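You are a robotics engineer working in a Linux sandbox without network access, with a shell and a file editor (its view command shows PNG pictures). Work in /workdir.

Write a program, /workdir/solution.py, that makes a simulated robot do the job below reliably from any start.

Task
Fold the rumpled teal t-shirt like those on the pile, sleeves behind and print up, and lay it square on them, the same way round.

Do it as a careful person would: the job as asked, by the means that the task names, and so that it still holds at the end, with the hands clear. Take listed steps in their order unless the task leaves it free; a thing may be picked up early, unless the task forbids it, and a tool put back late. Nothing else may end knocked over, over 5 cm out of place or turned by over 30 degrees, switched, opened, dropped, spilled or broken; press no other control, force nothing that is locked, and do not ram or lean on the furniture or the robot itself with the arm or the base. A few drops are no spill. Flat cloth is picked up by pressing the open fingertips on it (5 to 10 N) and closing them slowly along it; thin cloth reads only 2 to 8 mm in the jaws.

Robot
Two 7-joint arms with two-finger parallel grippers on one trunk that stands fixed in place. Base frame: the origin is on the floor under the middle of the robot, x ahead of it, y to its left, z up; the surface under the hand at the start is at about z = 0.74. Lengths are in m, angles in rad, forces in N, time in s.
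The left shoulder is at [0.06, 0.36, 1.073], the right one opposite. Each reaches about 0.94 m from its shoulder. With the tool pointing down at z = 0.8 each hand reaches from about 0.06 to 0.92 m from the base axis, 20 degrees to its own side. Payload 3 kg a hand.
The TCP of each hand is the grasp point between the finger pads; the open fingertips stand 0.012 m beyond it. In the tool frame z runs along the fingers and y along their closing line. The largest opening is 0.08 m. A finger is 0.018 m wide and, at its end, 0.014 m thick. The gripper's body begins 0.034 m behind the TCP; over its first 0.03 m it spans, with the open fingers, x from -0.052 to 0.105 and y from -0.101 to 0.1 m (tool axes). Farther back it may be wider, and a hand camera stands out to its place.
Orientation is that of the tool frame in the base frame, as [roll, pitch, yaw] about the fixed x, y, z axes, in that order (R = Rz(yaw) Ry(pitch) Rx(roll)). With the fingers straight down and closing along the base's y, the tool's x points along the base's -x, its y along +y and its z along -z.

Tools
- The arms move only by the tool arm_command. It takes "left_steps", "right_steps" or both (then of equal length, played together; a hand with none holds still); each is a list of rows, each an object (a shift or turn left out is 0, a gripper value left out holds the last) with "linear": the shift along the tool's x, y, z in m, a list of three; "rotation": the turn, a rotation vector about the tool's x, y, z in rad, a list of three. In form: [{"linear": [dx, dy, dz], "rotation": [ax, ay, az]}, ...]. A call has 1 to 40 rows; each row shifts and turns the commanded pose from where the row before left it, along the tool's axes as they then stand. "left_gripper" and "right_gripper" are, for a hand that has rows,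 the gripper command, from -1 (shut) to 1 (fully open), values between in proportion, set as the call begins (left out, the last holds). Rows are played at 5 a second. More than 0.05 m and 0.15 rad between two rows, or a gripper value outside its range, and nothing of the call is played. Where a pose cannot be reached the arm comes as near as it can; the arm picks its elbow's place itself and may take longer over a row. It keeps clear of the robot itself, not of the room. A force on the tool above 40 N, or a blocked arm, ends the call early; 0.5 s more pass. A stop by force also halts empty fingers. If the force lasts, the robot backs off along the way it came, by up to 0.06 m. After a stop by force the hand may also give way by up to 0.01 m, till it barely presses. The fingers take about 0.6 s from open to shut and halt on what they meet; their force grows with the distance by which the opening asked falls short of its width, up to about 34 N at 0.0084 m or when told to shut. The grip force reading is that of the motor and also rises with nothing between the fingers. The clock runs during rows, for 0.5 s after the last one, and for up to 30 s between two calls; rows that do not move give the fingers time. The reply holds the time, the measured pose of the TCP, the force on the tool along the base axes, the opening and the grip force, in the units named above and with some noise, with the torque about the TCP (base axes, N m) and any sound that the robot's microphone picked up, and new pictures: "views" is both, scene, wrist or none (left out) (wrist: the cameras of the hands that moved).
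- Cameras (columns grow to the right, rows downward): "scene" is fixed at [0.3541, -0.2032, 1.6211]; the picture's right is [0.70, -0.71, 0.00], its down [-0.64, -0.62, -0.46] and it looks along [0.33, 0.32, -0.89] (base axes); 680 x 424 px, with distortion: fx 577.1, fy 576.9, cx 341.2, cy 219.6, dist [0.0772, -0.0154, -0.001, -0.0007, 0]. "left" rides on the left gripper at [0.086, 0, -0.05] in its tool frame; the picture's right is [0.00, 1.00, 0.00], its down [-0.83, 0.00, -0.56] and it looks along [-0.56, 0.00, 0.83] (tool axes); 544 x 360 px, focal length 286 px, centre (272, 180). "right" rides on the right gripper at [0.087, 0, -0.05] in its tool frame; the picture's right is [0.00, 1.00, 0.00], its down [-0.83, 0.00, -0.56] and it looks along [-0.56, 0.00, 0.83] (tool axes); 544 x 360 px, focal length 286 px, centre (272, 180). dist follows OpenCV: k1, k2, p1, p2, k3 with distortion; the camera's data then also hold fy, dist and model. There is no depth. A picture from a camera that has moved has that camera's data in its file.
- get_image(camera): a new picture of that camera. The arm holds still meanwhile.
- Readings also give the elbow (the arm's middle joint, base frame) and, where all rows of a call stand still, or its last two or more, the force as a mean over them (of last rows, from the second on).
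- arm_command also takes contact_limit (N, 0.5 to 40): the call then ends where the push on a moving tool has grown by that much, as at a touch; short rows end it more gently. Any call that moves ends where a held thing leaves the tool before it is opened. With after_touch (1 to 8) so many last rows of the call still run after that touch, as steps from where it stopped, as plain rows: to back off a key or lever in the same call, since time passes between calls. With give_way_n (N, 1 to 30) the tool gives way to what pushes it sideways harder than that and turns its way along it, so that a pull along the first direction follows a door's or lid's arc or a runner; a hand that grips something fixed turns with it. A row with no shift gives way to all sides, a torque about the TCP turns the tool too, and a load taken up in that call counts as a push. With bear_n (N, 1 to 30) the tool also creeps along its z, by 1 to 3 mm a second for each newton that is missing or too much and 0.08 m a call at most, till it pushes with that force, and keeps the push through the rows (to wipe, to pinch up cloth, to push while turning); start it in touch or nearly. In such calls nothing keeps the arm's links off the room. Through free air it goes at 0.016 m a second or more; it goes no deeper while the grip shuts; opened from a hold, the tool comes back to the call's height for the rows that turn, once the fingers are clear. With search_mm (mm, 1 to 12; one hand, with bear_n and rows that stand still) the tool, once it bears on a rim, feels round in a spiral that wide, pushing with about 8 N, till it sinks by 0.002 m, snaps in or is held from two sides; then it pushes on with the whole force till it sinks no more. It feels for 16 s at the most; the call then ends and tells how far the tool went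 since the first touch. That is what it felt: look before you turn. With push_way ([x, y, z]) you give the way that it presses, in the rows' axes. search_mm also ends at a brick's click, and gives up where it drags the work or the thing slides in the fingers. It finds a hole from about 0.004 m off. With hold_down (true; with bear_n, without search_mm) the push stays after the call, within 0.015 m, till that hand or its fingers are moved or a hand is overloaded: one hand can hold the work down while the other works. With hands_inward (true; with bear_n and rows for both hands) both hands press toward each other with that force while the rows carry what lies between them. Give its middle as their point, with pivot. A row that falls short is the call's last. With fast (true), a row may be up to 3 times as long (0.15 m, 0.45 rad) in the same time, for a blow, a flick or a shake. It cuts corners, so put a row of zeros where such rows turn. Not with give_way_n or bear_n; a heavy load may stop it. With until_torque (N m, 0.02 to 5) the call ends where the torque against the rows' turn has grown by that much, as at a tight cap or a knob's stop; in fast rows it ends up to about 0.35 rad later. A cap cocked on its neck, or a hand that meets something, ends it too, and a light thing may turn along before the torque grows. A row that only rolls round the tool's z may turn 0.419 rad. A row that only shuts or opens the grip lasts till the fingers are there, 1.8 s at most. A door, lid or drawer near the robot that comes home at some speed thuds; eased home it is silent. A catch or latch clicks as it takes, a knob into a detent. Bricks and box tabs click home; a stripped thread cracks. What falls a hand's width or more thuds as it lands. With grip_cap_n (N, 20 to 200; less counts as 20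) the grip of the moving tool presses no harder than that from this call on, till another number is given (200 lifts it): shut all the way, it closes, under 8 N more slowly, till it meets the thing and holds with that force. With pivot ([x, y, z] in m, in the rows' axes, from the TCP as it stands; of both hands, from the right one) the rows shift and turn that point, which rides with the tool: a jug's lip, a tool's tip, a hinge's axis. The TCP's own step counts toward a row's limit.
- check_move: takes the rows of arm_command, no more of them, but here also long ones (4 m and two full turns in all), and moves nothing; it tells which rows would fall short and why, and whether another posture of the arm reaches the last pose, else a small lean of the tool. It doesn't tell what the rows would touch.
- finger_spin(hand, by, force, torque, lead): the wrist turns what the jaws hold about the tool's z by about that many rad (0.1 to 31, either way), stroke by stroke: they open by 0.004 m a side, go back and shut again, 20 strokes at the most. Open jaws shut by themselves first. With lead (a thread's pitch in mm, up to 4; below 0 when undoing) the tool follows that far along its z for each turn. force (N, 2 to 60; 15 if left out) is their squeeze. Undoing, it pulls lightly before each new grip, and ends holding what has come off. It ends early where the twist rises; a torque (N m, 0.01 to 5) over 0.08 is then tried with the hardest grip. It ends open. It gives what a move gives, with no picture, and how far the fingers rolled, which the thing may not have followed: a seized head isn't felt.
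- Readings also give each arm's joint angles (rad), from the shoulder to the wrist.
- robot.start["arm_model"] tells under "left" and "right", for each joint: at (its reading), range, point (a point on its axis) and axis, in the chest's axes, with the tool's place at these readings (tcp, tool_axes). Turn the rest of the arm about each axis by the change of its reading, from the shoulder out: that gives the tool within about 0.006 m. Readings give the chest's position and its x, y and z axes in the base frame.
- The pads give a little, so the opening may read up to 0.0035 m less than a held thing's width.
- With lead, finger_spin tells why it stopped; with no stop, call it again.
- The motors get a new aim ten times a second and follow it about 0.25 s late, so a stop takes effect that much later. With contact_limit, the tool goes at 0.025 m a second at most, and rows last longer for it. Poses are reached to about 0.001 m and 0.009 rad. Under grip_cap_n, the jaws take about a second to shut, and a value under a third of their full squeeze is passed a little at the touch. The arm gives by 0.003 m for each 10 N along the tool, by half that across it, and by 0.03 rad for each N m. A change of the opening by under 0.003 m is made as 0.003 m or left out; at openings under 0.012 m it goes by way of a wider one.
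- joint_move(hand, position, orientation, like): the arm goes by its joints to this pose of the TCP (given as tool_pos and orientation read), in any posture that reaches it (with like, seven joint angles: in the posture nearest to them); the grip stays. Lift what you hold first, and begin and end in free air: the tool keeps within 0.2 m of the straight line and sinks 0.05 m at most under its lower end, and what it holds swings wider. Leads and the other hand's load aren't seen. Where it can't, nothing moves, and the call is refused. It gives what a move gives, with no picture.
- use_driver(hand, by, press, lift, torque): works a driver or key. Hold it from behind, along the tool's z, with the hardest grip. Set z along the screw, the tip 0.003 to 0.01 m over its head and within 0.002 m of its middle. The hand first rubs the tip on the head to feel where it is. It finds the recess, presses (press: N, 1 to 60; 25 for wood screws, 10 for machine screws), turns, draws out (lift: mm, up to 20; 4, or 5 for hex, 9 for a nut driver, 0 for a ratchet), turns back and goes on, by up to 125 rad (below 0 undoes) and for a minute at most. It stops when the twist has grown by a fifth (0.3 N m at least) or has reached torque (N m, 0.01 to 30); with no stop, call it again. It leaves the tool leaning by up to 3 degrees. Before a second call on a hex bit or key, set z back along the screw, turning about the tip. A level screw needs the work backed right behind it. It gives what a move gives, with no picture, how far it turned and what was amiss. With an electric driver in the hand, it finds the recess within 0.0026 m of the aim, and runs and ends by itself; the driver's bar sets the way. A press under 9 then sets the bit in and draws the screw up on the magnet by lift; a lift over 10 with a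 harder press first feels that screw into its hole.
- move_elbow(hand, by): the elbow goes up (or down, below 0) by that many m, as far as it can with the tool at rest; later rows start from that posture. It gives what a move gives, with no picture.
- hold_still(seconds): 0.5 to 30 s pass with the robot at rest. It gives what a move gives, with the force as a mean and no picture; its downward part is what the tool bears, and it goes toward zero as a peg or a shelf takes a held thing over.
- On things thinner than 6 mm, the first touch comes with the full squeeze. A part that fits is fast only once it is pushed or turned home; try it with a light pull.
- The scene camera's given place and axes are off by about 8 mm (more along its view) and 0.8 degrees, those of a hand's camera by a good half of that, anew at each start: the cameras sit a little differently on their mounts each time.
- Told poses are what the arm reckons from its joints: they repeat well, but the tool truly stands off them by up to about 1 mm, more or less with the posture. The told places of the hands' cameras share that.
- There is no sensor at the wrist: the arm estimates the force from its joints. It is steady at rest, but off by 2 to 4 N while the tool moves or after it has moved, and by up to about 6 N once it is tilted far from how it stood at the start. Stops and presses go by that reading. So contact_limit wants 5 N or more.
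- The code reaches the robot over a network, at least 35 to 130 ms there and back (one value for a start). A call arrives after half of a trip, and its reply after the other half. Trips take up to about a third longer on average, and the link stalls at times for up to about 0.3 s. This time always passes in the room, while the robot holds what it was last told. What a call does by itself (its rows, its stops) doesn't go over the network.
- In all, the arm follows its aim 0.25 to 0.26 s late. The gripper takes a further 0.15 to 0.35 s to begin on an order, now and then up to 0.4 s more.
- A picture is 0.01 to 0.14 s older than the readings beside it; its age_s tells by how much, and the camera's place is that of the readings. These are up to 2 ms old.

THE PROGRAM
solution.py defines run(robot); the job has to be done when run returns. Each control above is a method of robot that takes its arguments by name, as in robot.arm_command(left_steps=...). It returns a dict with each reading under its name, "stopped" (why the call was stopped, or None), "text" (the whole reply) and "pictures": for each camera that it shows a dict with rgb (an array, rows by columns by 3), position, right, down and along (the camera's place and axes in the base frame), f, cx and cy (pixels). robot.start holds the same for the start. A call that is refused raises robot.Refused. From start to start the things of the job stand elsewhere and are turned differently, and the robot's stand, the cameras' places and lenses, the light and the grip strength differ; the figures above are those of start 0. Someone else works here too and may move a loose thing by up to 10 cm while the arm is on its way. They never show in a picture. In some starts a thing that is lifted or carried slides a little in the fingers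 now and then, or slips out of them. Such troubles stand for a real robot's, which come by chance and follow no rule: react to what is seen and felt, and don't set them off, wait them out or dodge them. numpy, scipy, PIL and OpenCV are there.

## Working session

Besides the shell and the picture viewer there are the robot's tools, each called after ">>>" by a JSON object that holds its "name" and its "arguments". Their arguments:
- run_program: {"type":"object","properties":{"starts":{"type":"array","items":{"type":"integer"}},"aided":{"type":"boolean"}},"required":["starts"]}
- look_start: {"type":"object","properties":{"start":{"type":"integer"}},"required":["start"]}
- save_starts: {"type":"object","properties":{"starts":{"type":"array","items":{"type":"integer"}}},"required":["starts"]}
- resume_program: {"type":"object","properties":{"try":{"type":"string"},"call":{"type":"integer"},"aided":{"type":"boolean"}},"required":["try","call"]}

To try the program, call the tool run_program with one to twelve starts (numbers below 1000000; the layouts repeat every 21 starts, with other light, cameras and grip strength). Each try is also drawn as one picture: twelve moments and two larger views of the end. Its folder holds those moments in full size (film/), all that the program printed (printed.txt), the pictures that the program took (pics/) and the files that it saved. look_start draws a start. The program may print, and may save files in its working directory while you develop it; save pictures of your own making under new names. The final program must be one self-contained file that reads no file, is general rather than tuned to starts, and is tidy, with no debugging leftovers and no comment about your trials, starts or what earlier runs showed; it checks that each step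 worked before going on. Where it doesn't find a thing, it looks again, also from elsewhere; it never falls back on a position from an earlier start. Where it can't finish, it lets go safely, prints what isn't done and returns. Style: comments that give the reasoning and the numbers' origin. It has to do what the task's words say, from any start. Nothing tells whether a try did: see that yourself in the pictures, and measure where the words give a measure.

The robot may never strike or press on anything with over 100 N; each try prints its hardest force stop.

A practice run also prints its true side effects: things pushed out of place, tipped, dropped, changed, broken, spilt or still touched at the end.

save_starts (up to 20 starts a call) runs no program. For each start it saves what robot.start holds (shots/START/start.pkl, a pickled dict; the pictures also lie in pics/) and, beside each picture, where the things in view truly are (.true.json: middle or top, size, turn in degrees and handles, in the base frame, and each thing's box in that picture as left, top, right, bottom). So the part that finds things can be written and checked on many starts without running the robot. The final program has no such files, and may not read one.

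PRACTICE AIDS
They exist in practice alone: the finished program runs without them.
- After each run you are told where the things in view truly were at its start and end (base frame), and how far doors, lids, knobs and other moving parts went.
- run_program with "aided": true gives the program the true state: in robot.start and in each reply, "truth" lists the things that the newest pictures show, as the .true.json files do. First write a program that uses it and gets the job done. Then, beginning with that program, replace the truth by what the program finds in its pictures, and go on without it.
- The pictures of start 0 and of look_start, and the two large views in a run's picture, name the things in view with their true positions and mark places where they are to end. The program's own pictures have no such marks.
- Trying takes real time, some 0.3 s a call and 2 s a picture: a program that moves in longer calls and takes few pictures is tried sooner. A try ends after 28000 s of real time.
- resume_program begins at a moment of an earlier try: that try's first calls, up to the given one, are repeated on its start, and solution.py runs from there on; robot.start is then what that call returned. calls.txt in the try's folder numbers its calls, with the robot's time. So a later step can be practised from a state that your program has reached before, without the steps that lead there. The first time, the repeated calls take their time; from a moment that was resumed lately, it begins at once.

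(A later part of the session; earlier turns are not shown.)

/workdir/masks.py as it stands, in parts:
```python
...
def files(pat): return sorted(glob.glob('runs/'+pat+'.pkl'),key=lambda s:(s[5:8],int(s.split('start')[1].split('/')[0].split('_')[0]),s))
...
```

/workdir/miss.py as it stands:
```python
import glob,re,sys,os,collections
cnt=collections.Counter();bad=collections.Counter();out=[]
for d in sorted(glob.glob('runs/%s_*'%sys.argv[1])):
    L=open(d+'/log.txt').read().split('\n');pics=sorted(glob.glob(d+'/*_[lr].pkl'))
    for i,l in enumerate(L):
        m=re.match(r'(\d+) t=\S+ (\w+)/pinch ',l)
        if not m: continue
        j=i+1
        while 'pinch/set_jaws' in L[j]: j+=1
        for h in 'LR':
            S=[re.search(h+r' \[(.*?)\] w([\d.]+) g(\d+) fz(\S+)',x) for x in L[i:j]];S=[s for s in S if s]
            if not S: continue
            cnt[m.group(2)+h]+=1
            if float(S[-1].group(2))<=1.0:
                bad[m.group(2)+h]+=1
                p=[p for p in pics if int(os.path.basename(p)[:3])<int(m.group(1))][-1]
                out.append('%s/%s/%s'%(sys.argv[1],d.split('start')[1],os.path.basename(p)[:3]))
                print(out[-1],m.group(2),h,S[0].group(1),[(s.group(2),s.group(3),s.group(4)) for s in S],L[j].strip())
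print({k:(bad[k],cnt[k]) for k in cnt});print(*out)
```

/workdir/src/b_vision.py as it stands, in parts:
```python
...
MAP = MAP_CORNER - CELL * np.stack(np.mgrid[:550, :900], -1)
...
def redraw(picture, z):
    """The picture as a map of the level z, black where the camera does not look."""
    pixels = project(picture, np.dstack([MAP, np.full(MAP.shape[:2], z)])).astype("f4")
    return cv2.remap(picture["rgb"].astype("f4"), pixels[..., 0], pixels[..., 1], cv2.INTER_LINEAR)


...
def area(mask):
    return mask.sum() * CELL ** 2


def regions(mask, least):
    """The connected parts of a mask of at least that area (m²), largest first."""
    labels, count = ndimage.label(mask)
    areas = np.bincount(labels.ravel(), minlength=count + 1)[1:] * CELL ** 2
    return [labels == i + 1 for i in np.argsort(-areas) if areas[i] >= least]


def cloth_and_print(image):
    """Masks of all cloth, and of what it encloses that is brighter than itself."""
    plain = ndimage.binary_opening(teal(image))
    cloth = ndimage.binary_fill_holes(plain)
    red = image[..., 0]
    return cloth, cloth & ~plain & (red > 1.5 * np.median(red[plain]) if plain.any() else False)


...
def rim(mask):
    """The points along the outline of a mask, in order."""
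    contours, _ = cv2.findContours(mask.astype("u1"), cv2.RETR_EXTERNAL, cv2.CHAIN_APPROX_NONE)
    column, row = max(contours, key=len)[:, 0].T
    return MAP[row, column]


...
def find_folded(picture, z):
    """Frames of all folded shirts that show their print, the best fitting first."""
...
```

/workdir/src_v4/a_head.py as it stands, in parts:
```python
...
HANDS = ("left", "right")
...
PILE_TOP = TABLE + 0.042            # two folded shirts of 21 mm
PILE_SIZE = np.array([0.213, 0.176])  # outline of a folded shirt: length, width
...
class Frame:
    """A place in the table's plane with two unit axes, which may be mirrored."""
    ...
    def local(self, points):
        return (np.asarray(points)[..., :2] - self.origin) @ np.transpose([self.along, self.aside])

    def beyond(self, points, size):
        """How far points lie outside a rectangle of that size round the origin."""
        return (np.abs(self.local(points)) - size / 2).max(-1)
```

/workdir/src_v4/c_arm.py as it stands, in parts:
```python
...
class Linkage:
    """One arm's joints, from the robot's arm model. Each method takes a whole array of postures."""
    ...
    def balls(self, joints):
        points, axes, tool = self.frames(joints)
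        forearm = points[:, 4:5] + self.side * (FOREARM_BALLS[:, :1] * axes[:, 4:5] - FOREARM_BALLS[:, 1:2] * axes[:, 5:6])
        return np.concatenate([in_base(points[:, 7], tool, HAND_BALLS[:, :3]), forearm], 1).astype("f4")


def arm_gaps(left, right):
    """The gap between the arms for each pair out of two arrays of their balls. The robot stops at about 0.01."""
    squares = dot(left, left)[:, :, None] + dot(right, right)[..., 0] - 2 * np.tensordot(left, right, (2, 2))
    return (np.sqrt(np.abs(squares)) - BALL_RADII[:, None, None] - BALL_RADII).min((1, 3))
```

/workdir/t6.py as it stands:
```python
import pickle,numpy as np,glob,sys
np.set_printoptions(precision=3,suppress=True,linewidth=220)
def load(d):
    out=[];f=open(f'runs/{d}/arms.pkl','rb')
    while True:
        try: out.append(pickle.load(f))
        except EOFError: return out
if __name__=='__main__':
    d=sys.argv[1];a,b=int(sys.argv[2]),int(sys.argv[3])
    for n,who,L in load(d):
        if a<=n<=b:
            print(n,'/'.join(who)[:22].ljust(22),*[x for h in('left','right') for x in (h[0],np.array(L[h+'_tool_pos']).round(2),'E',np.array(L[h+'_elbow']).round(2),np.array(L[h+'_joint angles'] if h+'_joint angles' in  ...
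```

```bash
cd /workdir; sed -n '/STAGE packet/,$p' runs/022_start20/log.txt | cut -c1-200 | head -50; sed -n '30,85p' runs/022_start25/log.txt | cut -c1-200; cat t16.py; grep -n "LAY" t8.py
```

```text
STAGE packet
197 t=499.6 step/look L [0.584 0.11  1.182] w80.1 g0 fz-1 R [ 0.71  -0.449  1.068] w80.1 g0 fz-0  r6
198 t=501.2 joint_move left [0.45 0.3  0.   1.4  0.   1.76 0.5 ] [0.34  0.269 0.075 1.393 0.099 1.759 0.417] [ 0.  0. -0.] None
199 t=502.7 joint_move right [-0.14  0.3   0.    1.22  0.    1.66 -0.23] [-0.115  0.569 -0.012  1.218 -0.031  1.651 -0.119] [-0.  0. -0.] None
packet [0.224 0.164] 0.834
SETBACK packet the halves did not fold square
202 t=504.6 put_down/set_jaws L [0.585 0.11  1.182] w60.0 g0 fz-0 R [ 0.71  -0.449  1.069] w60.0 g0 fz0  r1
203 t=505.4 let_go/put_down L [0.585 0.11  1.193] w60.0 g0 fz-1 R [ 0.71  -0.449  1.079] w60.0 g0 fz-1  r1
204 t=506.6 put_down/part_hands L [0.584 0.23  1.244] w60.0 g0 fz-1 R [ 0.71  -0.569  1.129] w60.0 g0 fz0  r1
STAGE heap
205 t=508.1 step/look L [0.585 0.111 1.182] w80.1 g0 fz0 R [ 0.714 -0.446  1.068] w80.1 g0 fz-1  r1
208 t=510.9 pinch_corner/pinch_alone R [ 0.42  -0.559  1.06 ] w80.1 g0 fz0  r3
209 t=515.9 pinch_alone/pinch L [0.612 0.309 0.756] w55.1 g0 fz4  r10
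210 t=517.8 pinch/set_jaws L [0.612 0.31  0.755] w12.4 g1 fz4  r15
211 t=523.6 pinch/set_jaws L [0.612 0.309 0.755] w6.1 g9 fz4  r43
212 t=524.6 pinch/set_jaws L [0.612 0.309 0.755] w8.7 g0 fz4  r8
213 t=525.8 pinch/set_jaws L [0.612 0.309 0.755] w5.3 g21 fz4  r10
   pose [-2.093  0.002  0.001]
214 t=533.7 step_from_heap/pinch_lowest L [0.613 0.413 0.892] w4.4 g19 fz-0 R [ 0.42  -0.56   1.061] w80.1 g0 fz0  r70
215 t=537.7 step_from_heap/pinch_lowest R [ 0.635 -0.021  1.037] w80.1 g0 fz-2  r36
   pose [ 0.005 -0.448  0.003]
217 t=540.5 release/set_jaws R [ 0.634 -0.02   1.036] w29.9 g0 fz-2  r23
218 t=541.5 pinch_lowest/release R [ 0.634 -0.019  1.107] w29.9 g0 fz0  r10
219 t=543.0 step_from_heap/pinch_lowest R [ 0.634 -0.021  1.036] w80.1 g0 fz0  r14
   pose [ 0.006 -0.45   0.001]
221 t=544.8 release/set_jaws R [ 0.634 -0.021  1.036] w30.4 g0 fz0  r15
222 t=545.8 pinch_lowest/release R [ 0.635 -0.021  1.107] w30.4 g0 fz-1  r9
223 t=547.2 step_from_heap/pinch_lowest R [ 0.633 -0.022  1.036] w79.7 g0 fz0  r14
   pose [ 0.005 -0.454 -0.002]
225 t=549.0 release/set_jaws R [ 0.633 -0.022  1.036] w29.9 g0 fz0  r14
226 t=550.0 pinch_lowest/release R [ 0.634 -0.021  1.106] w29.9 g0 fz-0  r9
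227 t=551.1 step_from_heap/pinch_lowest R [ 0.632 -0.022  1.036] w80.1 g0 fz-1  r10
SETBACK heap the fingers missed the shirt's trailing end
228 t=555.2 let_go/put_down R [ 0.42  -0.559  1.06 ] w80.1 g0 fz-0  r37
229 t=559.7 put_down/carry L [0.654 0.111 0.839] w4.4 g19 fz0  r32
230 t=561.2 release/set_jaws L [0.653 0.112 0.839] w59.8 g0 fz1  r10
231 t=562.0 put_down/release L [0.653 0.112 0.878] w59.8 g0 fz-0  r5
232 t=563.9 put_down/set_jaws L [0.654 0.112 0.879] w59.8 g0 fz-0 R [ 0.419 -0.559  1.06 ] w60.0 g0 fz0  r10
233 t=564.7 let_go/put_down L [0.654 0.112 0.9  ] w59.8 g0 fz-0 R [ 0.42  -0.559  1.069] w60.0 g0 fz1  r1
234 t=565.9 put_down/part_hands L [0.653 0.232 0.95 ] w59.8 g0 fz-1 R [ 0.419 -0.68   1.12 ] w60.0 g0 fz-0  r1
STAGE heap
Traceback (most recent call last):
  File "solution.py", line 1270, in run
    _run(job.arms.robot);snap(job);note('FINISHED',job.stage)
    ~~~~^^^^^^^^^^^^^^^^
  File "solution.py", line 1213, in run
    part()
    ~~~~^^
  File "solution.py", line 1190, in survey_and_fold
    self.stage, self.misses, setbacks = self.step(), 0, 0
STAGE heap
42 t=92.1 step/look L [0.568 0.141 1.193] w80.0 g0 fz0 R [ 0.582 -0.34   1.073] w80.0 g0 fz-0  r4
45 t=95.9 pinch_corner/pinch_alone R [ 0.421 -0.559  1.06 ] w80.0 g0 fz0  r3
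46 t=99.3 pinch_alone/pinch L [0.55  0.354 0.754] w54.8 g0 fz3  r15
47 t=101.8 pinch/set_jaws L [0.549 0.353 0.754] w12.0 g1 fz3  r36
48 t=107.6 pinch/set_jaws L [0.549 0.354 0.754] w6.0 g10 fz3  r76
49 t=109.1 pinch/set_jaws L [0.549 0.354 0.754] w8.4 g1 fz3  r19
50 t=110.5 pinch/set_jaws L [0.549 0.354 0.754] w5.2 g22 fz4  r19
   pose [-0.519 -0.001  0.002]
51 t=118.1 step_from_heap/pinch_lowest L [0.53  0.44  0.891] w5.2 g22 fz0 R [ 0.418 -0.562  1.06 ] w80.0 g0 fz1  r112
52 t=122.3 step_from_heap/pinch_lowest R [0.551 0.01  1.033] w80.0 g0 fz-1  r57
54 t=126.5 pinch_lowest/pinch R [0.528 0.255 0.755] w45.0 g0 fz6  r64
55 t=128.9 pinch/set_jaws R [0.526 0.255 0.755] w11.8 g1 fz6  r41
56 t=130.8 pinch/set_jaws R [0.527 0.254 0.754] w4.2 g26 fz6  r24
   pose [1.255 0.001 0.002]
57 t=132.6 release/set_jaws L [0.529 0.44  0.891] w80.0 g0 fz-1  r22
58 t=133.6 step_from_heap/release L [0.529 0.441 0.941] w80.0 g0 fz0  r9
59 t=140.6 shake_out/pinch_lowest L [0.421 0.559 1.06 ] w80.0 g0 fz-0 R [ 0.53  -0.259  0.891] w4.2 g26 fz-0  r71
60 t=143.2 shake_out/pinch_lowest L [0.551 0.17  1.034] w80.0 g0 fz0  r25
62 t=147.3 pinch_lowest/pinch L [0.592 0.073 0.757] w45.0 g0 fz7  r37
63 t=149.2 pinch/set_jaws L [0.592 0.073 0.757] w11.2 g6 fz8  r18
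64 t=151.1 pinch/set_jaws L [0.592 0.073 0.757] w6.8 g18 fz9  r19
   pose [-1.257  0.008 -0.003]
65 t=154.7 lay/carry L [0.823 0.321 1.129] w6.2 g16 fz-0 R [ 0.821 -0.042  1.131] w4.2 g26 fz-0  r35
66 t=158.4 lay/stretch L [0.824 0.378 1.129] w6.2 g16 fz-0 R [ 0.818 -0.099  1.13 ] w4.2 g26 fz-1 stopped in row 13 (right hand): the force on the tool changed by as much as was asked; the commanded p
span 0.3628 0.4771 6.4
   truth [[0.8, -0.12, 1.12], [0.82, 0.06, 0.95], [0.81, 0.38, 1.02], [0.81, 0.14, 0.96], [0.81, 0.36, 1.09]]
68 t=162.9 lay/carry L [0.429 0.378 0.766] w6.2 g15 fz2 R [ 0.432 -0.098  0.764] w4.2 g26 fz1  r44
69 t=164.8 release/set_jaws L [0.428 0.379 0.764] w30.2 g0 fz0 R [ 0.432 -0.099  0.763] w30.2 g0 fz1  r20
70 t=165.8 shake_out/release L [0.429 0.379 0.834] w30.2 g0 fz-1 R [ 0.432 -0.099  0.833] w30.2 g0 fz0  r9
STAGE shaken
71 t=168.7 step/look L [0.568 0.14  1.192] w79.6 g0 fz-0 R [ 0.582 -0.343  1.073] w79.8 g0 fz-1  r23
72 t=170.4 joint_move left [0.41 0.3  0.   1.35 0.   1.92 0.48] [0.276 0.284 0.087 1.344 0.136 1.93  0.387] [ 0.  0. -0.] None
fit shaken 1 0.0099 False 0.0935
again False False None
STAGE heap
75 t=172.7 step/look L [0.569 0.14  1.193] w79.6 g0 fz0 R [ 0.582 -0.343  1.073] w79.8 g0 fz0  r13
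78 t=175.6 pinch_corner/pinch_alone R [ 0.42  -0.56   1.061] w79.8 g0 fz0  r20
79 t=179.0 pinch_alone/pinch L [0.467 0.032 0.763] w54.0 g0 fz21  r59
80 t=182.1 pinch/set_jaws L [0.468 0.029 0.764] w15.0 g8 fz22  r73
81 t=183.6 pinch/set_jaws L [0.469 0.029 0.765] w8.6 g26 fz22  r31
   pose [ 0.259  0.011 -0.013]
82 t=190.6 step_from_heap/pinch_lowest L [0.53  0.438 0.895] w7.6 g24 fz-1 R [ 0.421 -0.561  1.059] w79.8 g0 fz1  r89
83 t=194.9 step_from_heap/pinch_lowest R [0.552 0.009 1.033] w79.8 g0 fz-0  r51
85 t=199.1 pinch_lowest/pinch R [0.553 0.208 0.755] w44.8 g0 fz4  r42
86 t=201.5 pinch/set_jaws R [0.553 0.208 0.755] w12.0 g1 fz3  r25
87 t=207.3 pinch/set_jaws R [0.553 0.208 0.755] w4.8 g7 fz5  r72
88 t=209.3 pinch/set_jaws R [0.553 0.208 0.755] w7.2 g0 fz4  r23
89 t=210.5 pinch/set_jaws R [0.553 0.208 0.755] w3.6 g26 fz4  r16
   pose [ 1.257 -0.001  0.003]
90 t=212.1 release/set_jaws L [0.53  0.437 0.894] w80.0 g0 fz-1  r22
91 t=213.1 step_from_heap/release L [0.529 0.437 0.944] w80.0 g0 fz1  r13
92 t=219.6 shake_out/pinch_lowest L [0.421 0.559 1.06 ] w80.0 g0 fz1 R [ 0.529 -0.26   0.892] w3.4 g26 fz0  r69
93 t=222.9 shake_out/pinch_lowest L [0.553 0.172 1.036] w80.0 g0 fz1  r26
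95 t=227.2 pinch_lowest/pinch L [0.56  0.08  0.756] w44.8 g0 fz7  r32
96 t=229.8 pinch/set_jaws L [0.56  0.079 0.755] w11.6 g1 fz8  r26
from t8 import *
import os
N=[]
def note(*a): N.append(a)
import t8;t8.note=note
for st in map(int,sys.argv[1:]):
    job=make(st);r=job.arms.robot;r.log=[];del N[:]
    try:
        g=job.station();job.slide_pile(g);at_=job.arms.pile.origin.copy();job.slide_pile(job.home,True);e=''
    except Setback as x: e=str(x)
    o=''
    if r.log:
        gg=min(r.log,key=lambda l:l['gap'][0]);l=min(r.log,key=lambda l:l['lim'][0]);o='gap %.3f lim %.2f err %.3f'%(gg['gap'][0],l['lim'][0],max(l['err'] for l in r.log))
    print(st,g.origin.round(2),(job.arms.pile.origin-job.home.origin).round(3),o,e,[(n[1][0],n[2].round(2).tolist()) for n in N if n[0]=='push'],flush=True)
    for var in (0,1):
        os.getcwd=lambda:'start%d'%var
        for stage,f in (('turned','6/074'),('turned','16/102'),('shaken','3/056'),('shaken','0/056'),('shaken','2/130')):
            if st in () and (stage=='turned' or var):
                o=do(job,stage,f)
                if o['gap']<0.03 or o['lim']<0.12 or o['err']>0.003 or o['e']: print('   ',st,var,stage,f,fmt(o),flush=True)
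7:LAY={0:(.669,-.326,-8,.43),1:(.561,-.347,10,.39),2:(.662,-.359,-8,.43),3:(.531,-.257,-5,.33),4:(.561,-.25,14,.2),5:(.678,-.285,-8,.48),6:(.516,-.425,-18,.29),7:(.634,-.34,-30,.39),8:(.589,-.25,20,.33),9:(.677,-.333,5,.39),10:(.618,-.418,0,.39),13:(.466,-.256,28,.16),16:(.71,-.412,-2,.48),17:(.595,-.428,16,.33),18:(.598,-.38,6,.43),15:(.673,-.26,-20,.43)}
19:    x,y,h,e=LAY[st];r=KFake(st);job=Job(r);job.home=job.arms.pile=Frame((x,y),np.radians(h));job.arms.edge=e;job.choose_bench()
```

```bash
cd /workdir; cat t8.py; cat kfake.py; python3 t6.py 022_start28 133 138; python3 t6.py 022_start21 195 203
```

```text
"""offline arms test of fold_in_half / stack over layouts"""
import sys,os,glob,pickle,traceback
sys.path.insert(0,'/workdir')
exec(''.join(open('/workdir/src/%s.py'%n).read() for n in('a_head','b_vision','c_arm','d_arms','e_job')))
from kfake import KFake;import kin
def note(*a): pass
LAY={0:(.669,-.326,-8,.43),1:(.561,-.347,10,.39),2:(.662,-.359,-8,.43),3:(.531,-.257,-5,.33),4:(.561,-.25,14,.2),5:(.678,-.285,-8,.48),6:(.516,-.425,-18,.29),7:(.634,-.34,-30,.39),8:(.589,-.25,20,.33),9:(.677,-.333,5,.39),10:(.618,-.418,0,.39),13:(.466,-.256,28,.16),16:(.71,-.412,-2,.48),17:(.595,-.428,16,.33),18:(.598,-.38,6,.43),15:(.673,-.26,-20,.43)}
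_c={}
def rec(f):
    if f not in _c:
        D=pickle.load(open(glob.glob('/workdir/runs/017_start%s_*.pkl'%f)[0],'rb'));j=Job.__new__(Job);j.arms=Arms.__new__(Arms);j.arms.pile=Frame(*D['pile']);_c[f]=j.shirt_in(D['pic']),D['centre']-[0.16,0]
    return _c[f]
def command(s,**k):
    s.robot.tag='/'.join([f.name for f in traceback.extract_stack(limit=6) if f.name not in('command','move','set_jaws')][-2:])
    s.reading=s.robot.arm_command(**k)
    for h in HANDS: s.reading[h+'_width']=0.003;s.reading[h+'_finger_force']=30
Arms.command=command;Arms.picture=lambda s,h:h;find_folded=lambda *a:[]
def make(st):
    x,y,h,e=LAY[st];r=KFake(st);job=Job(r);job.home=job.arms.pile=Frame((x,y),np.radians(h));job.arms.edge=e;job.choose_bench()
    job.arms.move([{h:parked(h) for h in HANDS}]);return job
def do(job,stage,f):
    low={'right':rec('0/037'),'left':rec('0/063')}
    def shirt_in(hand,z=0):
        m,b=low[hand] if 'pinch_lowest' in [f.name for f in traceback.extract_stack()] else rec(f)
        return [np.roll(k,np.round(-(job.bench-b)/CELL).astype(int),(0,1)) for k in m]
    job.shirt_in=shirt_in;job.stage=stage;r=job.arms.robot;r.log=[]
    try: job.step();e=''
    except Setback as x: e=str(x)
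    g=min(r.log,key=lambda l:l['gap'][0]);l=min(r.log,key=lambda l:l['lim'][0]);er=max(r.log,key=lambda l:l['err'])
    return dict(gap=g['gap'][0],gt=g['tag']+':'+'-'.join(g['gap'][1:]),lim=l['lim'][0],lt=l['tag']+':'+l['lim'][1],err=er['err'],e=e)
def fmt(o): return 'gap %.3f %-38s lim %.2f %-26s err %.3f %s'%(o['gap'],o['gt'],o['lim'],o['lt'],o['err'],o['e'])
if __name__=='__main__':
    stage=sys.argv[1]
    for a in sys.argv[2:]:
        l,r=map(float,a.split(','));ELB[stage]=dict(left=l,right=r);print('==',a)
        for st in (0,1,3,5,6,7,13,15,16,17):
            print(st,fmt(do(make(st),stage,{'strip':'16/123','packet':'1/088'}[stage])),flush=True)
"""kinematic fake: real joint model, min-norm IK, gap and limit log"""
import pickle,numpy as np
from scipy.spatial.transform import Rotation as Ro
import kin
class KFake:
    class Refused(Exception): pass
    def __init__(s,st):
        s.start=pickle.load(open('/workdir/shots/%d/start.pkl'%st,'rb'));s.L=dict(s.start);kin.M=s.start['arm_model'];s.log=[];s.tag=''
        s.q={h:np.array(s.start[h+'_joint angles']) for h in('left','right')};s.rg=np.array(kin.M['left']['range'])
    def out(s):
        L=s.L=dict(s.L);L['stopped']=None;L['text']=''
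        for h in s.q:
            P,A,t,R=kin.fk(h,s.q[h]);L[h+'_tool_pos']=t;L[h+'_orientation']=Ro.from_matrix(R).as_euler('xyz');L[h+'_joint angles']=s.q[h].copy();L[h+'_elbow']=P[3]
        return L
    def arm_command(s,**k):
        aim={h:kin.fk(h,s.q[h])[2:] for h in s.q};n=max(len(k.get(h+'_steps',[])) for h in s.q)
        for i in range(n):
            err=0
            for h in s.q:
                if h+'_steps' in k:
                    r=k[h+'_steps'][i];p,R=aim[h]
                    assert np.linalg.norm(r['linear'])<=0.05 and np.linalg.norm(r.get('rotation',[0]))<=0.15
                    aim[h]=p+R@r['linear'],R@Ro.from_rotvec(r.get('rotation',[0,0,0])).as_matrix()
                    s.q[h]=kin.ik(h,s.q[h],*aim[h]);err=max(err,np.linalg.norm(kin.fk(h,s.q[h])[2]-aim[h][0]))
            lim={h:np.minimum(s.q[h]-s.rg[:,0],s.rg[:,1]-s.q[h]) for h in s.q};hl=min(lim,key=lambda h:lim[h].min())
            s.log.append(dict(tag=s.tag,gap=kin.gap(s.q['left'],s.q['right']),lim=(lim[hl].min(),hl[0]+str(lim[hl].argmin()+1)),err=err,q={h:s.q[h].copy() for h in s.q},aim=dict(aim)))
        L=s.out();L['time_s']+=0.5+0.2*n
        for h in s.q:
            if h+'_gripper' in k: L[h+'_width']=max(0.003,(k[h+'_gripper']+1)*0.04)
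        return L
    def joint_move(s,hand,position,orientation,like):
        q=np.array(like,float);R=Ro.from_euler('xyz',orientation).as_matrix();q0=q.copy()
        for _ in range(30):
            q=kin.ik(hand,q,np.array(position),R,30);P,A,t,r=kin.fk(hand,q);N=np.linalg.svd(kin.jac(P,A,t))[2][-1]
            d=N@(q0-q)
            if abs(d)<0.01: break
            q=q+N*np.clip(d,-0.2,0.2)*0.7
        s.q[hand]=kin.ik(hand,q,np.array(position),R,30);return s.out()
    def get_image(s,camera): return {'pictures':{camera:None}}
133 pinch_end/pinch        l [0.53 0.18 0.76] E [0.32 0.41 1.27] [-0.4   0.73  0.71  2.15 -0.7   0.74 -2.49] r [0.39 0.19 0.76] E [ 0.1  -0.08  1.23] [ 1.56  0.85 -0.5   1.88 -0.08  0.41  1.48]
134 pinch/set_jaws         l [0.53 0.18 0.76] E [0.32 0.41 1.27] [-0.4   0.73  0.72  2.15 -0.7   0.74 -2.5 ] r [0.39 0.19 0.76] E [ 0.1  -0.08  1.23] [ 1.57  0.85 -0.5   1.88 -0.08  0.41  1.49]
135 pinch/set_jaws         l [0.53 0.18 0.76] E [0.32 0.41 1.27] [-0.4   0.73  0.72  2.15 -0.7   0.74 -2.5 ] r [0.39 0.19 0.76] E [ 0.1  -0.08  1.23] [ 1.57  0.85 -0.5   1.88 -0.08  0.4   1.49]
136 pinch/set_jaws         l [0.53 0.18 0.76] E [0.32 0.41 1.27] [-0.4   0.73  0.72  2.15 -0.7   0.74 -2.5 ] r [0.39 0.19 0.76] E [ 0.1  -0.08  1.23] [ 1.57  0.85 -0.5   1.88 -0.08  0.4   1.49]
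137 pinch/set_jaws         l [0.53 0.18 0.76] E [0.32 0.41 1.27] [-0.4   0.73  0.72  2.15 -0.7   0.75 -2.5 ] r [0.39 0.19 0.76] E [ 0.1  -0.08  1.23] [ 1.57  0.85 -0.5   1.88 -0.08  0.4   1.49]
138 stack/carry            l [0.55 0.29 1.01] E [0.17 0.37 1.38] [-0.61  0.1   0.76  2.09 -0.03  1.26 -3.1 ] r [0.41 0.31 1.01] E [ 0.1  -0.11  1.27] [ 1.58  0.68 -0.52  1.45 -0.24  0.89  1.45]
195 pinch/set_jaws         l [0.58 0.11 0.76] E [0.34 0.36 1.24] [-0.15  0.83  0.6   1.85 -0.41  0.89 -2.38] r [0.45 0.09 0.76] E [ 0.16 -0.12  1.27] [ 1.27  0.68 -0.36  2.15  0.    0.14  0.91]
196 stack/carry            l [0.57 0.23 1.03] E [0.16 0.35 1.39] [-0.61  0.06  0.84  2.12  0.07  1.1  -2.83] r [0.43 0.22 1.02] E [ 0.08 -0.16  1.33] [ 1.76  0.46 -0.76  1.84 -0.34  0.7   1.21]
198 stack/carry            l [ 0.82 -0.14  1.02] E [0.33 0.2  1.17] [ 0.49  1.03  0.14  0.97 -0.43  0.26 -0.77] r [ 0.81 -0.28  1.02] E [ 0.33 -0.3   1.25] [ 0.35  0.77 -0.4   1.11  0.29  1.31 -1.53]
200 stack/carry            l [ 0.6  -0.13  0.81] E [0.32 0.23 1.22] [ 0.36  0.86  0.36  1.81 -0.32 -0.04 -0.78] r [ 0.59 -0.27  0.81] E [ 0.25 -0.27  1.32] [ 0.59  0.46 -0.39  2.24  0.36  0.5  -1.59]
201 brush_off/set_jaws     l [ 0.6  -0.13  0.81] E [0.32 0.23 1.22] [ 0.36  0.86  0.36  1.81 -0.32 -0.04 -0.78] r [ 0.59 -0.27  0.81] E [ 0.25 -0.27  1.32] [ 0.59  0.46 -0.39  2.24  0.36  0.49 -1.59]
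202 stack/brush_off        l [ 0.55 -0.13  0.88] E [0.31 0.28 1.27] [ 0.1   0.71  0.68  1.95 -0.25  0.23 -0.83] r [ 0.54 -0.27  0.88] E [ 0.2  -0.3   1.36] [ 0.63  0.25 -0.44  2.28  0.19  0.84 -1.47]
203 stack/part_hands       l [ 0.55 -0.01  0.93] E [0.27 0.37 1.32] [-0.41  0.53  1.01  2.24 -0.14  0.27 -1.04] r [ 0.54 -0.39  0.93] E [ 0.18 -0.35  1.38] [ 0.49  0.12 -0.55  2.29  0.07  0.95 -1.62]
```

```bash
cd /workdir; grep -h "^edge" runs/02[12]_*/log.txt /dev/null >/dev/null; for d in runs/01[7-9]_* runs/02*; do s=${d##*start}; e=$(grep -h "^edge" $d/log.txt 2>/dev/null); [ -n "$e" ] && echo "$((s%21)) $e"; done | sort -n -u -k1,1; ls shots; python3 - <<'E'
import t6,pickle,numpy as np,kin
exec(''.join(open('/workdir/src/%s.py'%n).read() for n in('a_head','b_vision','c_arm','d_arms','e_job')))
st=pickle.load(open('shots/7/start.pkl','rb'));kin.M=st['arm_model']
L={h:Linkage(h,st) for h in HANDS}
import glob
for d in sorted(glob.glob('runs/02[12]_*')):
  for n,who,R in t6.load(d[5:]):
    if who[-2:]==['stack','carry'] and R['left_tool_pos'][1]>0.15:
        q={h:np.array(R[h+'_joint angles']) for h in HANDS}
        print(d,n,np.round(R['right_tool_pos'],2),arm_gaps(*(L[h].balls(q[h][None]) for h in HANDS)),kin.gap(q['left'],q['right']),R['stopped'])
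E
```

```text
0 edge 0.434 bench [0.469 0.098] home [ 0.668 -0.325] -0.1164
1 edge 0.382 bench [0.417 0.126] home [ 0.556 -0.346] 0.1627
2 edge 0.43 bench [0.465 0.1  ] home [ 0.663 -0.36 ] -0.1434
3 edge 0.334 bench [0.39  0.139] home [ 0.527 -0.258] -0.0831
4 edge 0.484 bench [0.519 0.065] home [0.557 0.027] 0.2439
5 edge 0.482 bench [0.517 0.067] home [ 0.674 -0.285] -0.1377
6 edge 0.286 bench [0.39  0.139] home [ 0.513 -0.423] -0.2899
7 edge 0.384 bench [0.419 0.125] home [ 0.632 -0.337] -0.501
8 edge 0.334 bench [0.39  0.139] home [ 0.586 -0.179] 0.3527
9 edge 0.384 [0.43 0.14] [ 0.674 -0.332] 0.0928
11 edge 0.384 [0.43 0.14] [ 0.623 -0.312] -0.4277
12 edge 0.332 [0.43 0.14] [ 0.551 -0.332] -0.0053
13 edge 0.232 bench [0.39  0.139] home [ 0.46  -0.255] 0.4978
15 edge 0.38 [0.43 0.14] [ 0.668 -0.225] -0.3536
16 edge 0.482 bench [0.517 0.067] home [ 0.706 -0.413] -0.0272
17 edge 0.334 bench [0.39  0.139] home [ 0.592 -0.429] 0.2751
20 edge 0.478 [0.513 0.111] [ 0.769 -0.346] -0.4583
0
1
10
11
12
13
14
15
16
17
18
19
2
3
4
5
6
7
8
9
runs/021_start22 159 [0.42 0.26 1.02] [[0.065]] (np.float64(0.06248306540242733), 'thin0', 'l7_3') None
runs/021_start23 207 [0.45 0.27 1.02] [[0.047]] (np.float64(0.03807757014832243), 'thin0', 'l7_3') None
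runs/021_start25 323 [0.44 0.27 1.02] [[0.05]] (np.float64(0.050134186806473066), 'thin1', 'l7_3') None
runs/021_start27 129 [0.43 0.27 1.02] [[0.048]] (np.float64(0.04823416406213109), 'thin1', 'l7_3') None
runs/021_start28 284 [0.41 0.32 1.03] [[0.053]] (np.float64(0.05278000759281386), 'thin1', 'l7_3') None
runs/021_start29 139 [0.42 0.3  1.02] [[0.05]] (np.float64(0.049821333594876824), 'thin1', 'l7_3') None
runs/021_start37 299 [0.52 0.27 1.02] [[0.055]] (np.float64(0.05355640440322139), 'thin0', 'l7_3') None
runs/022_start21 196 [0.43 0.22 1.02] [[0.051]] (np.float64(0.050937932443604464), 'thin1', 'l7_3') None
runs/022_start24 150 [0.41 0.29 1.02] [[0.07]] (np.float64(0.07024918473002058), 'fa2', 'l7_3') None
runs/022_start26 137 [0.51 0.27 1.02] [[0.049]] (np.float64(0.03866588407785114), 'thin0', 'l7_3') None
runs/022_start28 138 [0.41 0.31 1.01] [[0.052]] (np.float64(0.05200828174668361), 'fa2', 'l7_3') stopped in row 11 (left hand): the arm was blocked (arm near the other arm); the commanded pose is now the measured one
runs/022_start30 121 [0.43 0.27 1.02] [[0.05]] (np.float64(0.04977065936097609), 'thin1', 'l7_3') None
runs/022_start32 178 [0.42 0.26 1.02] [[0.049]] (np.float64(0.048923124370432905), 'thin1', 'l7_3') None
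runs/022_start33 149 [0.41 0.28 1.03] [[0.048]] (np.float64(0.04770918397067005), 'thin1', 'l7_3') None
runs/022_start37 167 [0.5  0.23 1.02] [[0.052]] (np.float64(0.05248781550439012), 'thin1', 'l7_3') None
```

```bash
cd /workdir; for s in 20 21 24 25 26 28 30 32 33 34 36 37; do echo "$s: $(grep -h '^fit' runs/022_start$s/log.txt | awk '{printf "%s %s %.1f %s|", substr($2,1,4),$3,$4*1000,substr($5,1,1)}')"; done; python3 seq.py 022 1.0 '*shaken_l,*turned_l,*tucked_l' 20 21 24 32 33 37
```

```text
20: shak -1 5.4 T|shak 1 7.0 F|shak 1 7.6 F|shak -1 3.3 F|turn -1 4.3 F|turn -1 3.3 T|tuck -1 2.8 F|
21: shak -1 11.1 T|shak 1 6.8 F|shak -1 6.9 F|shak -1 2.5 F|turn -1 5.1 T|tuck -1 2.8 F|
24: shak 1 6.3 T|shak -1 3.4 F|turn -1 4.9 T|tuck -1 3.7 F|
25: shak 1 9.9 F|shak 1 6.3 F|shak 1 7.4 F|shak -1 10.0 F|shak 1 7.0 T|shak 1 6.8 T|
26: shak -1 1.6 F|turn -1 2.1 T|tuck -1 2.7 F|
28: shak -1 3.9 F|turn -1 3.8 T|tuck -1 3.3 F|shak 1 7.1 F|shak 1 8.1 F|shak 1 3.5 T|
30: shak -1 2.9 T|tuck -1 2.8 F|
32: shak 1 6.6 F|shak 1 6.4 F|shak -1 4.2 F|turn -1 5.7 T|tuck -1 3.3 F|
33: shak 1 6.6 T|shak -1 3.4 F|turn -1 5.0 T|tuck -1 3.5 F|
34: shak 1 2.5 T|shak 1 7.6 F|shak 1 5.8 F|shak 1 6.4 F|shak -1 7.6 F|shak -1 5.4 F|
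36: shak 1 4.3 T|shak -1 4.7 T|shak 1 4.2 T|shak 1 7.0 F|shak -1 3.0 F|turn 1 4.9 F|shak -1 3.6 F|turn 1 6.6 F|
37: shak -1 6.7 F|shak -1 1.9 T|tuck -1 4.1 F|turn -1 4.8 T|tuck -1 3.6 F|
```

View /workdir/m.png

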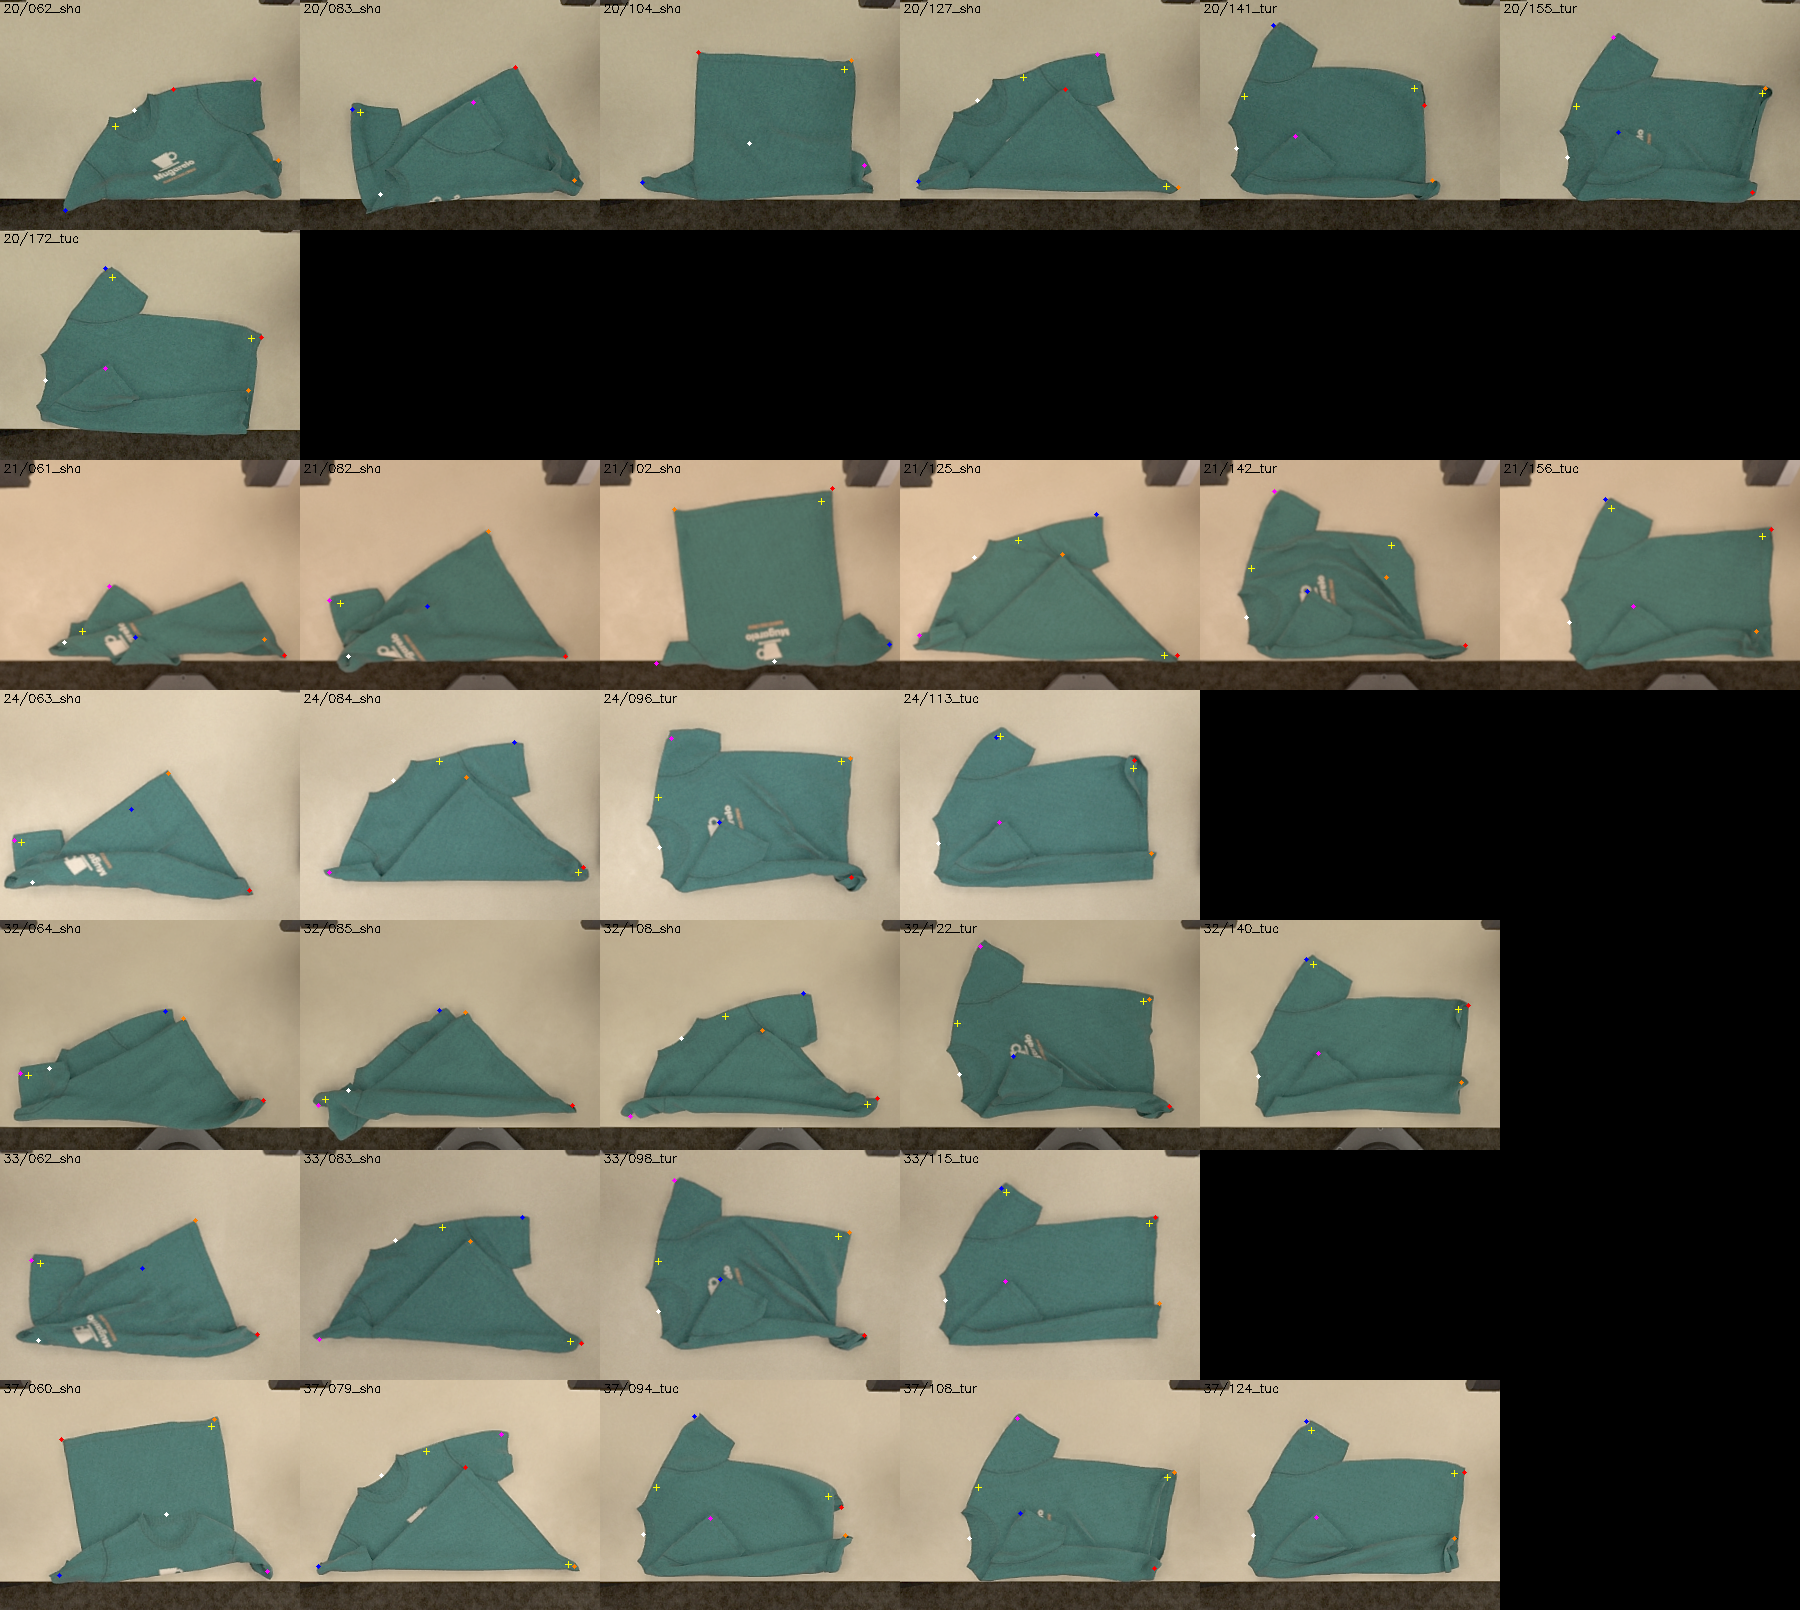

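```bash
cd /workdir; cp -r src src_v5; python3 miss.py 022 | tail -n 20; python3 - <<'E'
from masks import *
np.set_printoptions(precision=0,suppress=True,linewidth=200)
for f in files('02[12]_*/*lies_neatly_r'):
    D=pickle.load(open(f,'rb'));pile=Frame(*D['pile'])
    cloth,ink=cloth_and_print(redraw(D['pic'],PILE_TOP+0.012))
    top=next(p for p in regions(cloth,0.004) if pile.beyond(MAP[p],PILE_SIZE).min()<-0.05)
    o=pile.local(rim(top));a,s=o.T
    out=[v.max()-np.median(v[(v>0)&(np.abs(w)<lim)]) for v,w,lim in ((s,a,0.085),(-s,a,0.085),(-a,s,0.06),(a,s,0.07))]
    mid=(o.min(0)+o.max(0))/2
    # collar corners: the two farthest points
    l,r=[o[(k*(s-mid[1])>0.015)&(np.abs(s-mid[1])<0.078)] for k in (1,-1)];cl,cr=l[l[:,0].argmax()],r[r[:,0].argmax()]
    print(f[5:-18].ljust(16),'larger',1000*(np.ptp(o,axis=0)-PILE_SIZE),'outside %.0f'%(1000*pile.beyond(rim(top),PILE_SIZE).max()),'stick',1000*np.array(out),'print',1000*(pile.local(MAP[ink&top].mean(0))-mid),'collar %.0f %.0f'%(1000*((cl[1]+cr[1])/2-mid[1]),1000*(cl[1]-cr[1])),'fill %.2f'%(area(top)/np.ptp(o,axis=0).prod()),'ink %.4f'%area(ink&top))
for f in files('022_*/*find_pile_r')[:4]:
    D=pickle.load(open(f,'rb'));pile=find_folded(D['pic'],PILE_TOP-0.005)[0]
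    cloth,ink=cloth_and_print(redraw(D['pic'],PILE_TOP-0.005))
    top=next(p for p in regions(cloth,0.004) if pile.beyond(MAP[p],PILE_SIZE).min()<-0.05)
    o=pile.local(rim(top));a,s=o.T;mid=(o.min(0)+o.max(0))/2
    out=[v.max()-np.median(v[(v>0)&(np.abs(w)<lim)]) for v,w,lim in ((s,a,0.085),(-s,a,0.085),(-a,s,0.06),(a,s,0.07))]
    print(f[5:-4],1000*np.ptp(o,axis=0),1000*np.array(out),1000*(pile.local(MAP[ink&top].mean(0))-mid),'fill %.2f'%(area(top)/np.ptp(o,axis=0).prod()),area(ink&top))
E
```

```text
{'pinch_aloneL': (0, 44), 'pinch_lowestR': (0, 42), 'pinch_lowestL': (0, 19), 'pinch_aloneR': (0, 5), 'turn_overL': (0, 24), 'turn_overR': (0, 24), 'fold_far_sideL': (0, 9), 'fold_far_sideR': (0, 9), 'pinch_endL': (0, 17), 'pinch_endR': (0, 17)}

021_start22/168  larger [ 8. 27.] outside 18 stick [3. 9. 2. 8.] print [-22. -15.] collar 8 97 fill 0.88 ink 0.0039
021_start23/216  larger [ 6. 25.] outside 16 stick [ 3.  6.  2. 10.] print [-30. -14.] collar -1 105 fill 0.89 ink 0.0042
021_start23/223  larger [ 8. 27.] outside 17 stick [ 2.  7.  1. 11.] print [-32. -13.] collar -1 102 fill 0.88 ink 0.0043
021_start25/332  larger [ 1. 28.] outside 22 stick [3. 5. 2. 7.] print [-35. -19.] collar 20 98 fill 0.91 ink 0.0035
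021_start25/345  larger [-1. 28.] outside 28 stick [3. 8. 2. 6.] print [-34. -16.] collar 13 113 fill 0.90 ink 0.0034
021_start27/138  larger [ 8. 17.] outside 11 stick [10.  9.  4. 10.] print [-26. -16.] collar -1 99 fill 0.83 ink 0.0038
021_start27/145  larger [10. 16.] outside 14 stick [ 5. 15.  2. 16.] print [-32.  -7.] collar -7 97 fill 0.83 ink 0.0038
021_start28/293  larger [ 3. 28.] outside 23 stick [8. 9. 3. 9.] print [-28.   5.] collar 4 104 fill 0.86 ink 0.0033
021_start28/305  larger [ 5. 25.] outside 24 stick [13.  2.  2. 12.] print [-30.  -5.] collar 9 105 fill 0.86 ink 0.0033
021_start29/148  larger [ 9. 32.] outside 19 stick [13.  7.  3. 11.] print [-34. -12.] collar -8 99 fill 0.85 ink 0.0042
021_start37/308  larger [25. 40.] outside 27 stick [12. 12.  1. 13.] print [-24.   3.] collar 25 104 fill 0.83 ink 0.0040
022_start21/205  larger [21. 29.] outside 21 stick [12. 17.  2. 15.] print [-31.  22.] collar -3 39 fill 0.81 ink 0.0039
022_start21/222  larger [25. 29.] outside 21 stick [11. 16.  2. 15.] print [-27.  22.] collar -3 38 fill 0.81 ink 0.0038
022_start24/159  larger [ 5. 11.] outside 10 stick [13.  2.  2.  9.] print [-34.  -1.] collar 10 104 fill 0.88 ink 0.0037
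022_start24/166  larger [ 6. 12.] outside 11 stick [12.  3.  2. 11.] print [-35.   0.] collar 8 102 fill 0.87 ink 0.0037
022_start26/146  larger [28. 28.] outside 28 stick [ 7. 13.  2. 24.] print [-29. -11.] collar -1 32 fill 0.79 ink 0.0039
022_start26/153  larger [27. 28.] outside 32 stick [ 4. 16.  2. 24.] print [-29. -11.] collar -2 36 fill 0.80 ink 0.0039
022_start30/130  larger [ 9. 19.] outside 15 stick [10.  6.  2.  9.] print [-32. -15.] collar -2 103 fill 0.86 ink 0.0041
022_start30/137  larger [10. 19.] outside 23 stick [ 7.  8.  2. 12.] print [-33. -13.] collar -3 102 fill 0.87 ink 0.0042
022_start32/187  larger [19. 51.] outside 36 stick [14. 18.  2.  9.] print [-30.  -3.] collar 4 99 fill 0.81 ink 0.0034
022_start33/158  larger [ 5. 12.] outside 14 stick [ 3. 10.  2. 13.] print [-38.  12.] collar 27 100 fill 0.89 ink 0.0036
022_start37/176  larger [14. 24.] outside 14 stick [ 6.  5.  1. 11.] print [-25.   3.] collar 26 101 fill 0.88 ink 0.0039
022_start37/193  larger [11. 21.] outside 22 stick [ 2.  9.  2. 10.] print [-30.   9.] collar 25 104 fill 0.89 ink 0.0040
022_start20/025_find_pile_r [218. 181.] [2. 3. 2. 8.] [-41.   2.] fill 0.92 0.003796
022_start21/027_find_pile_r [216. 179.] [2. 2. 2. 8.] [-42.   1.] fill 0.93 0.003972
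022_start21/189_find_pile_r [216. 178.] [2. 2. 2. 8.] [-42.   1.] fill 0.93 0.004064Traceback (most recent call last):
  File "<stdin>", line 14, in <module>
IndexError: list index out of range
```

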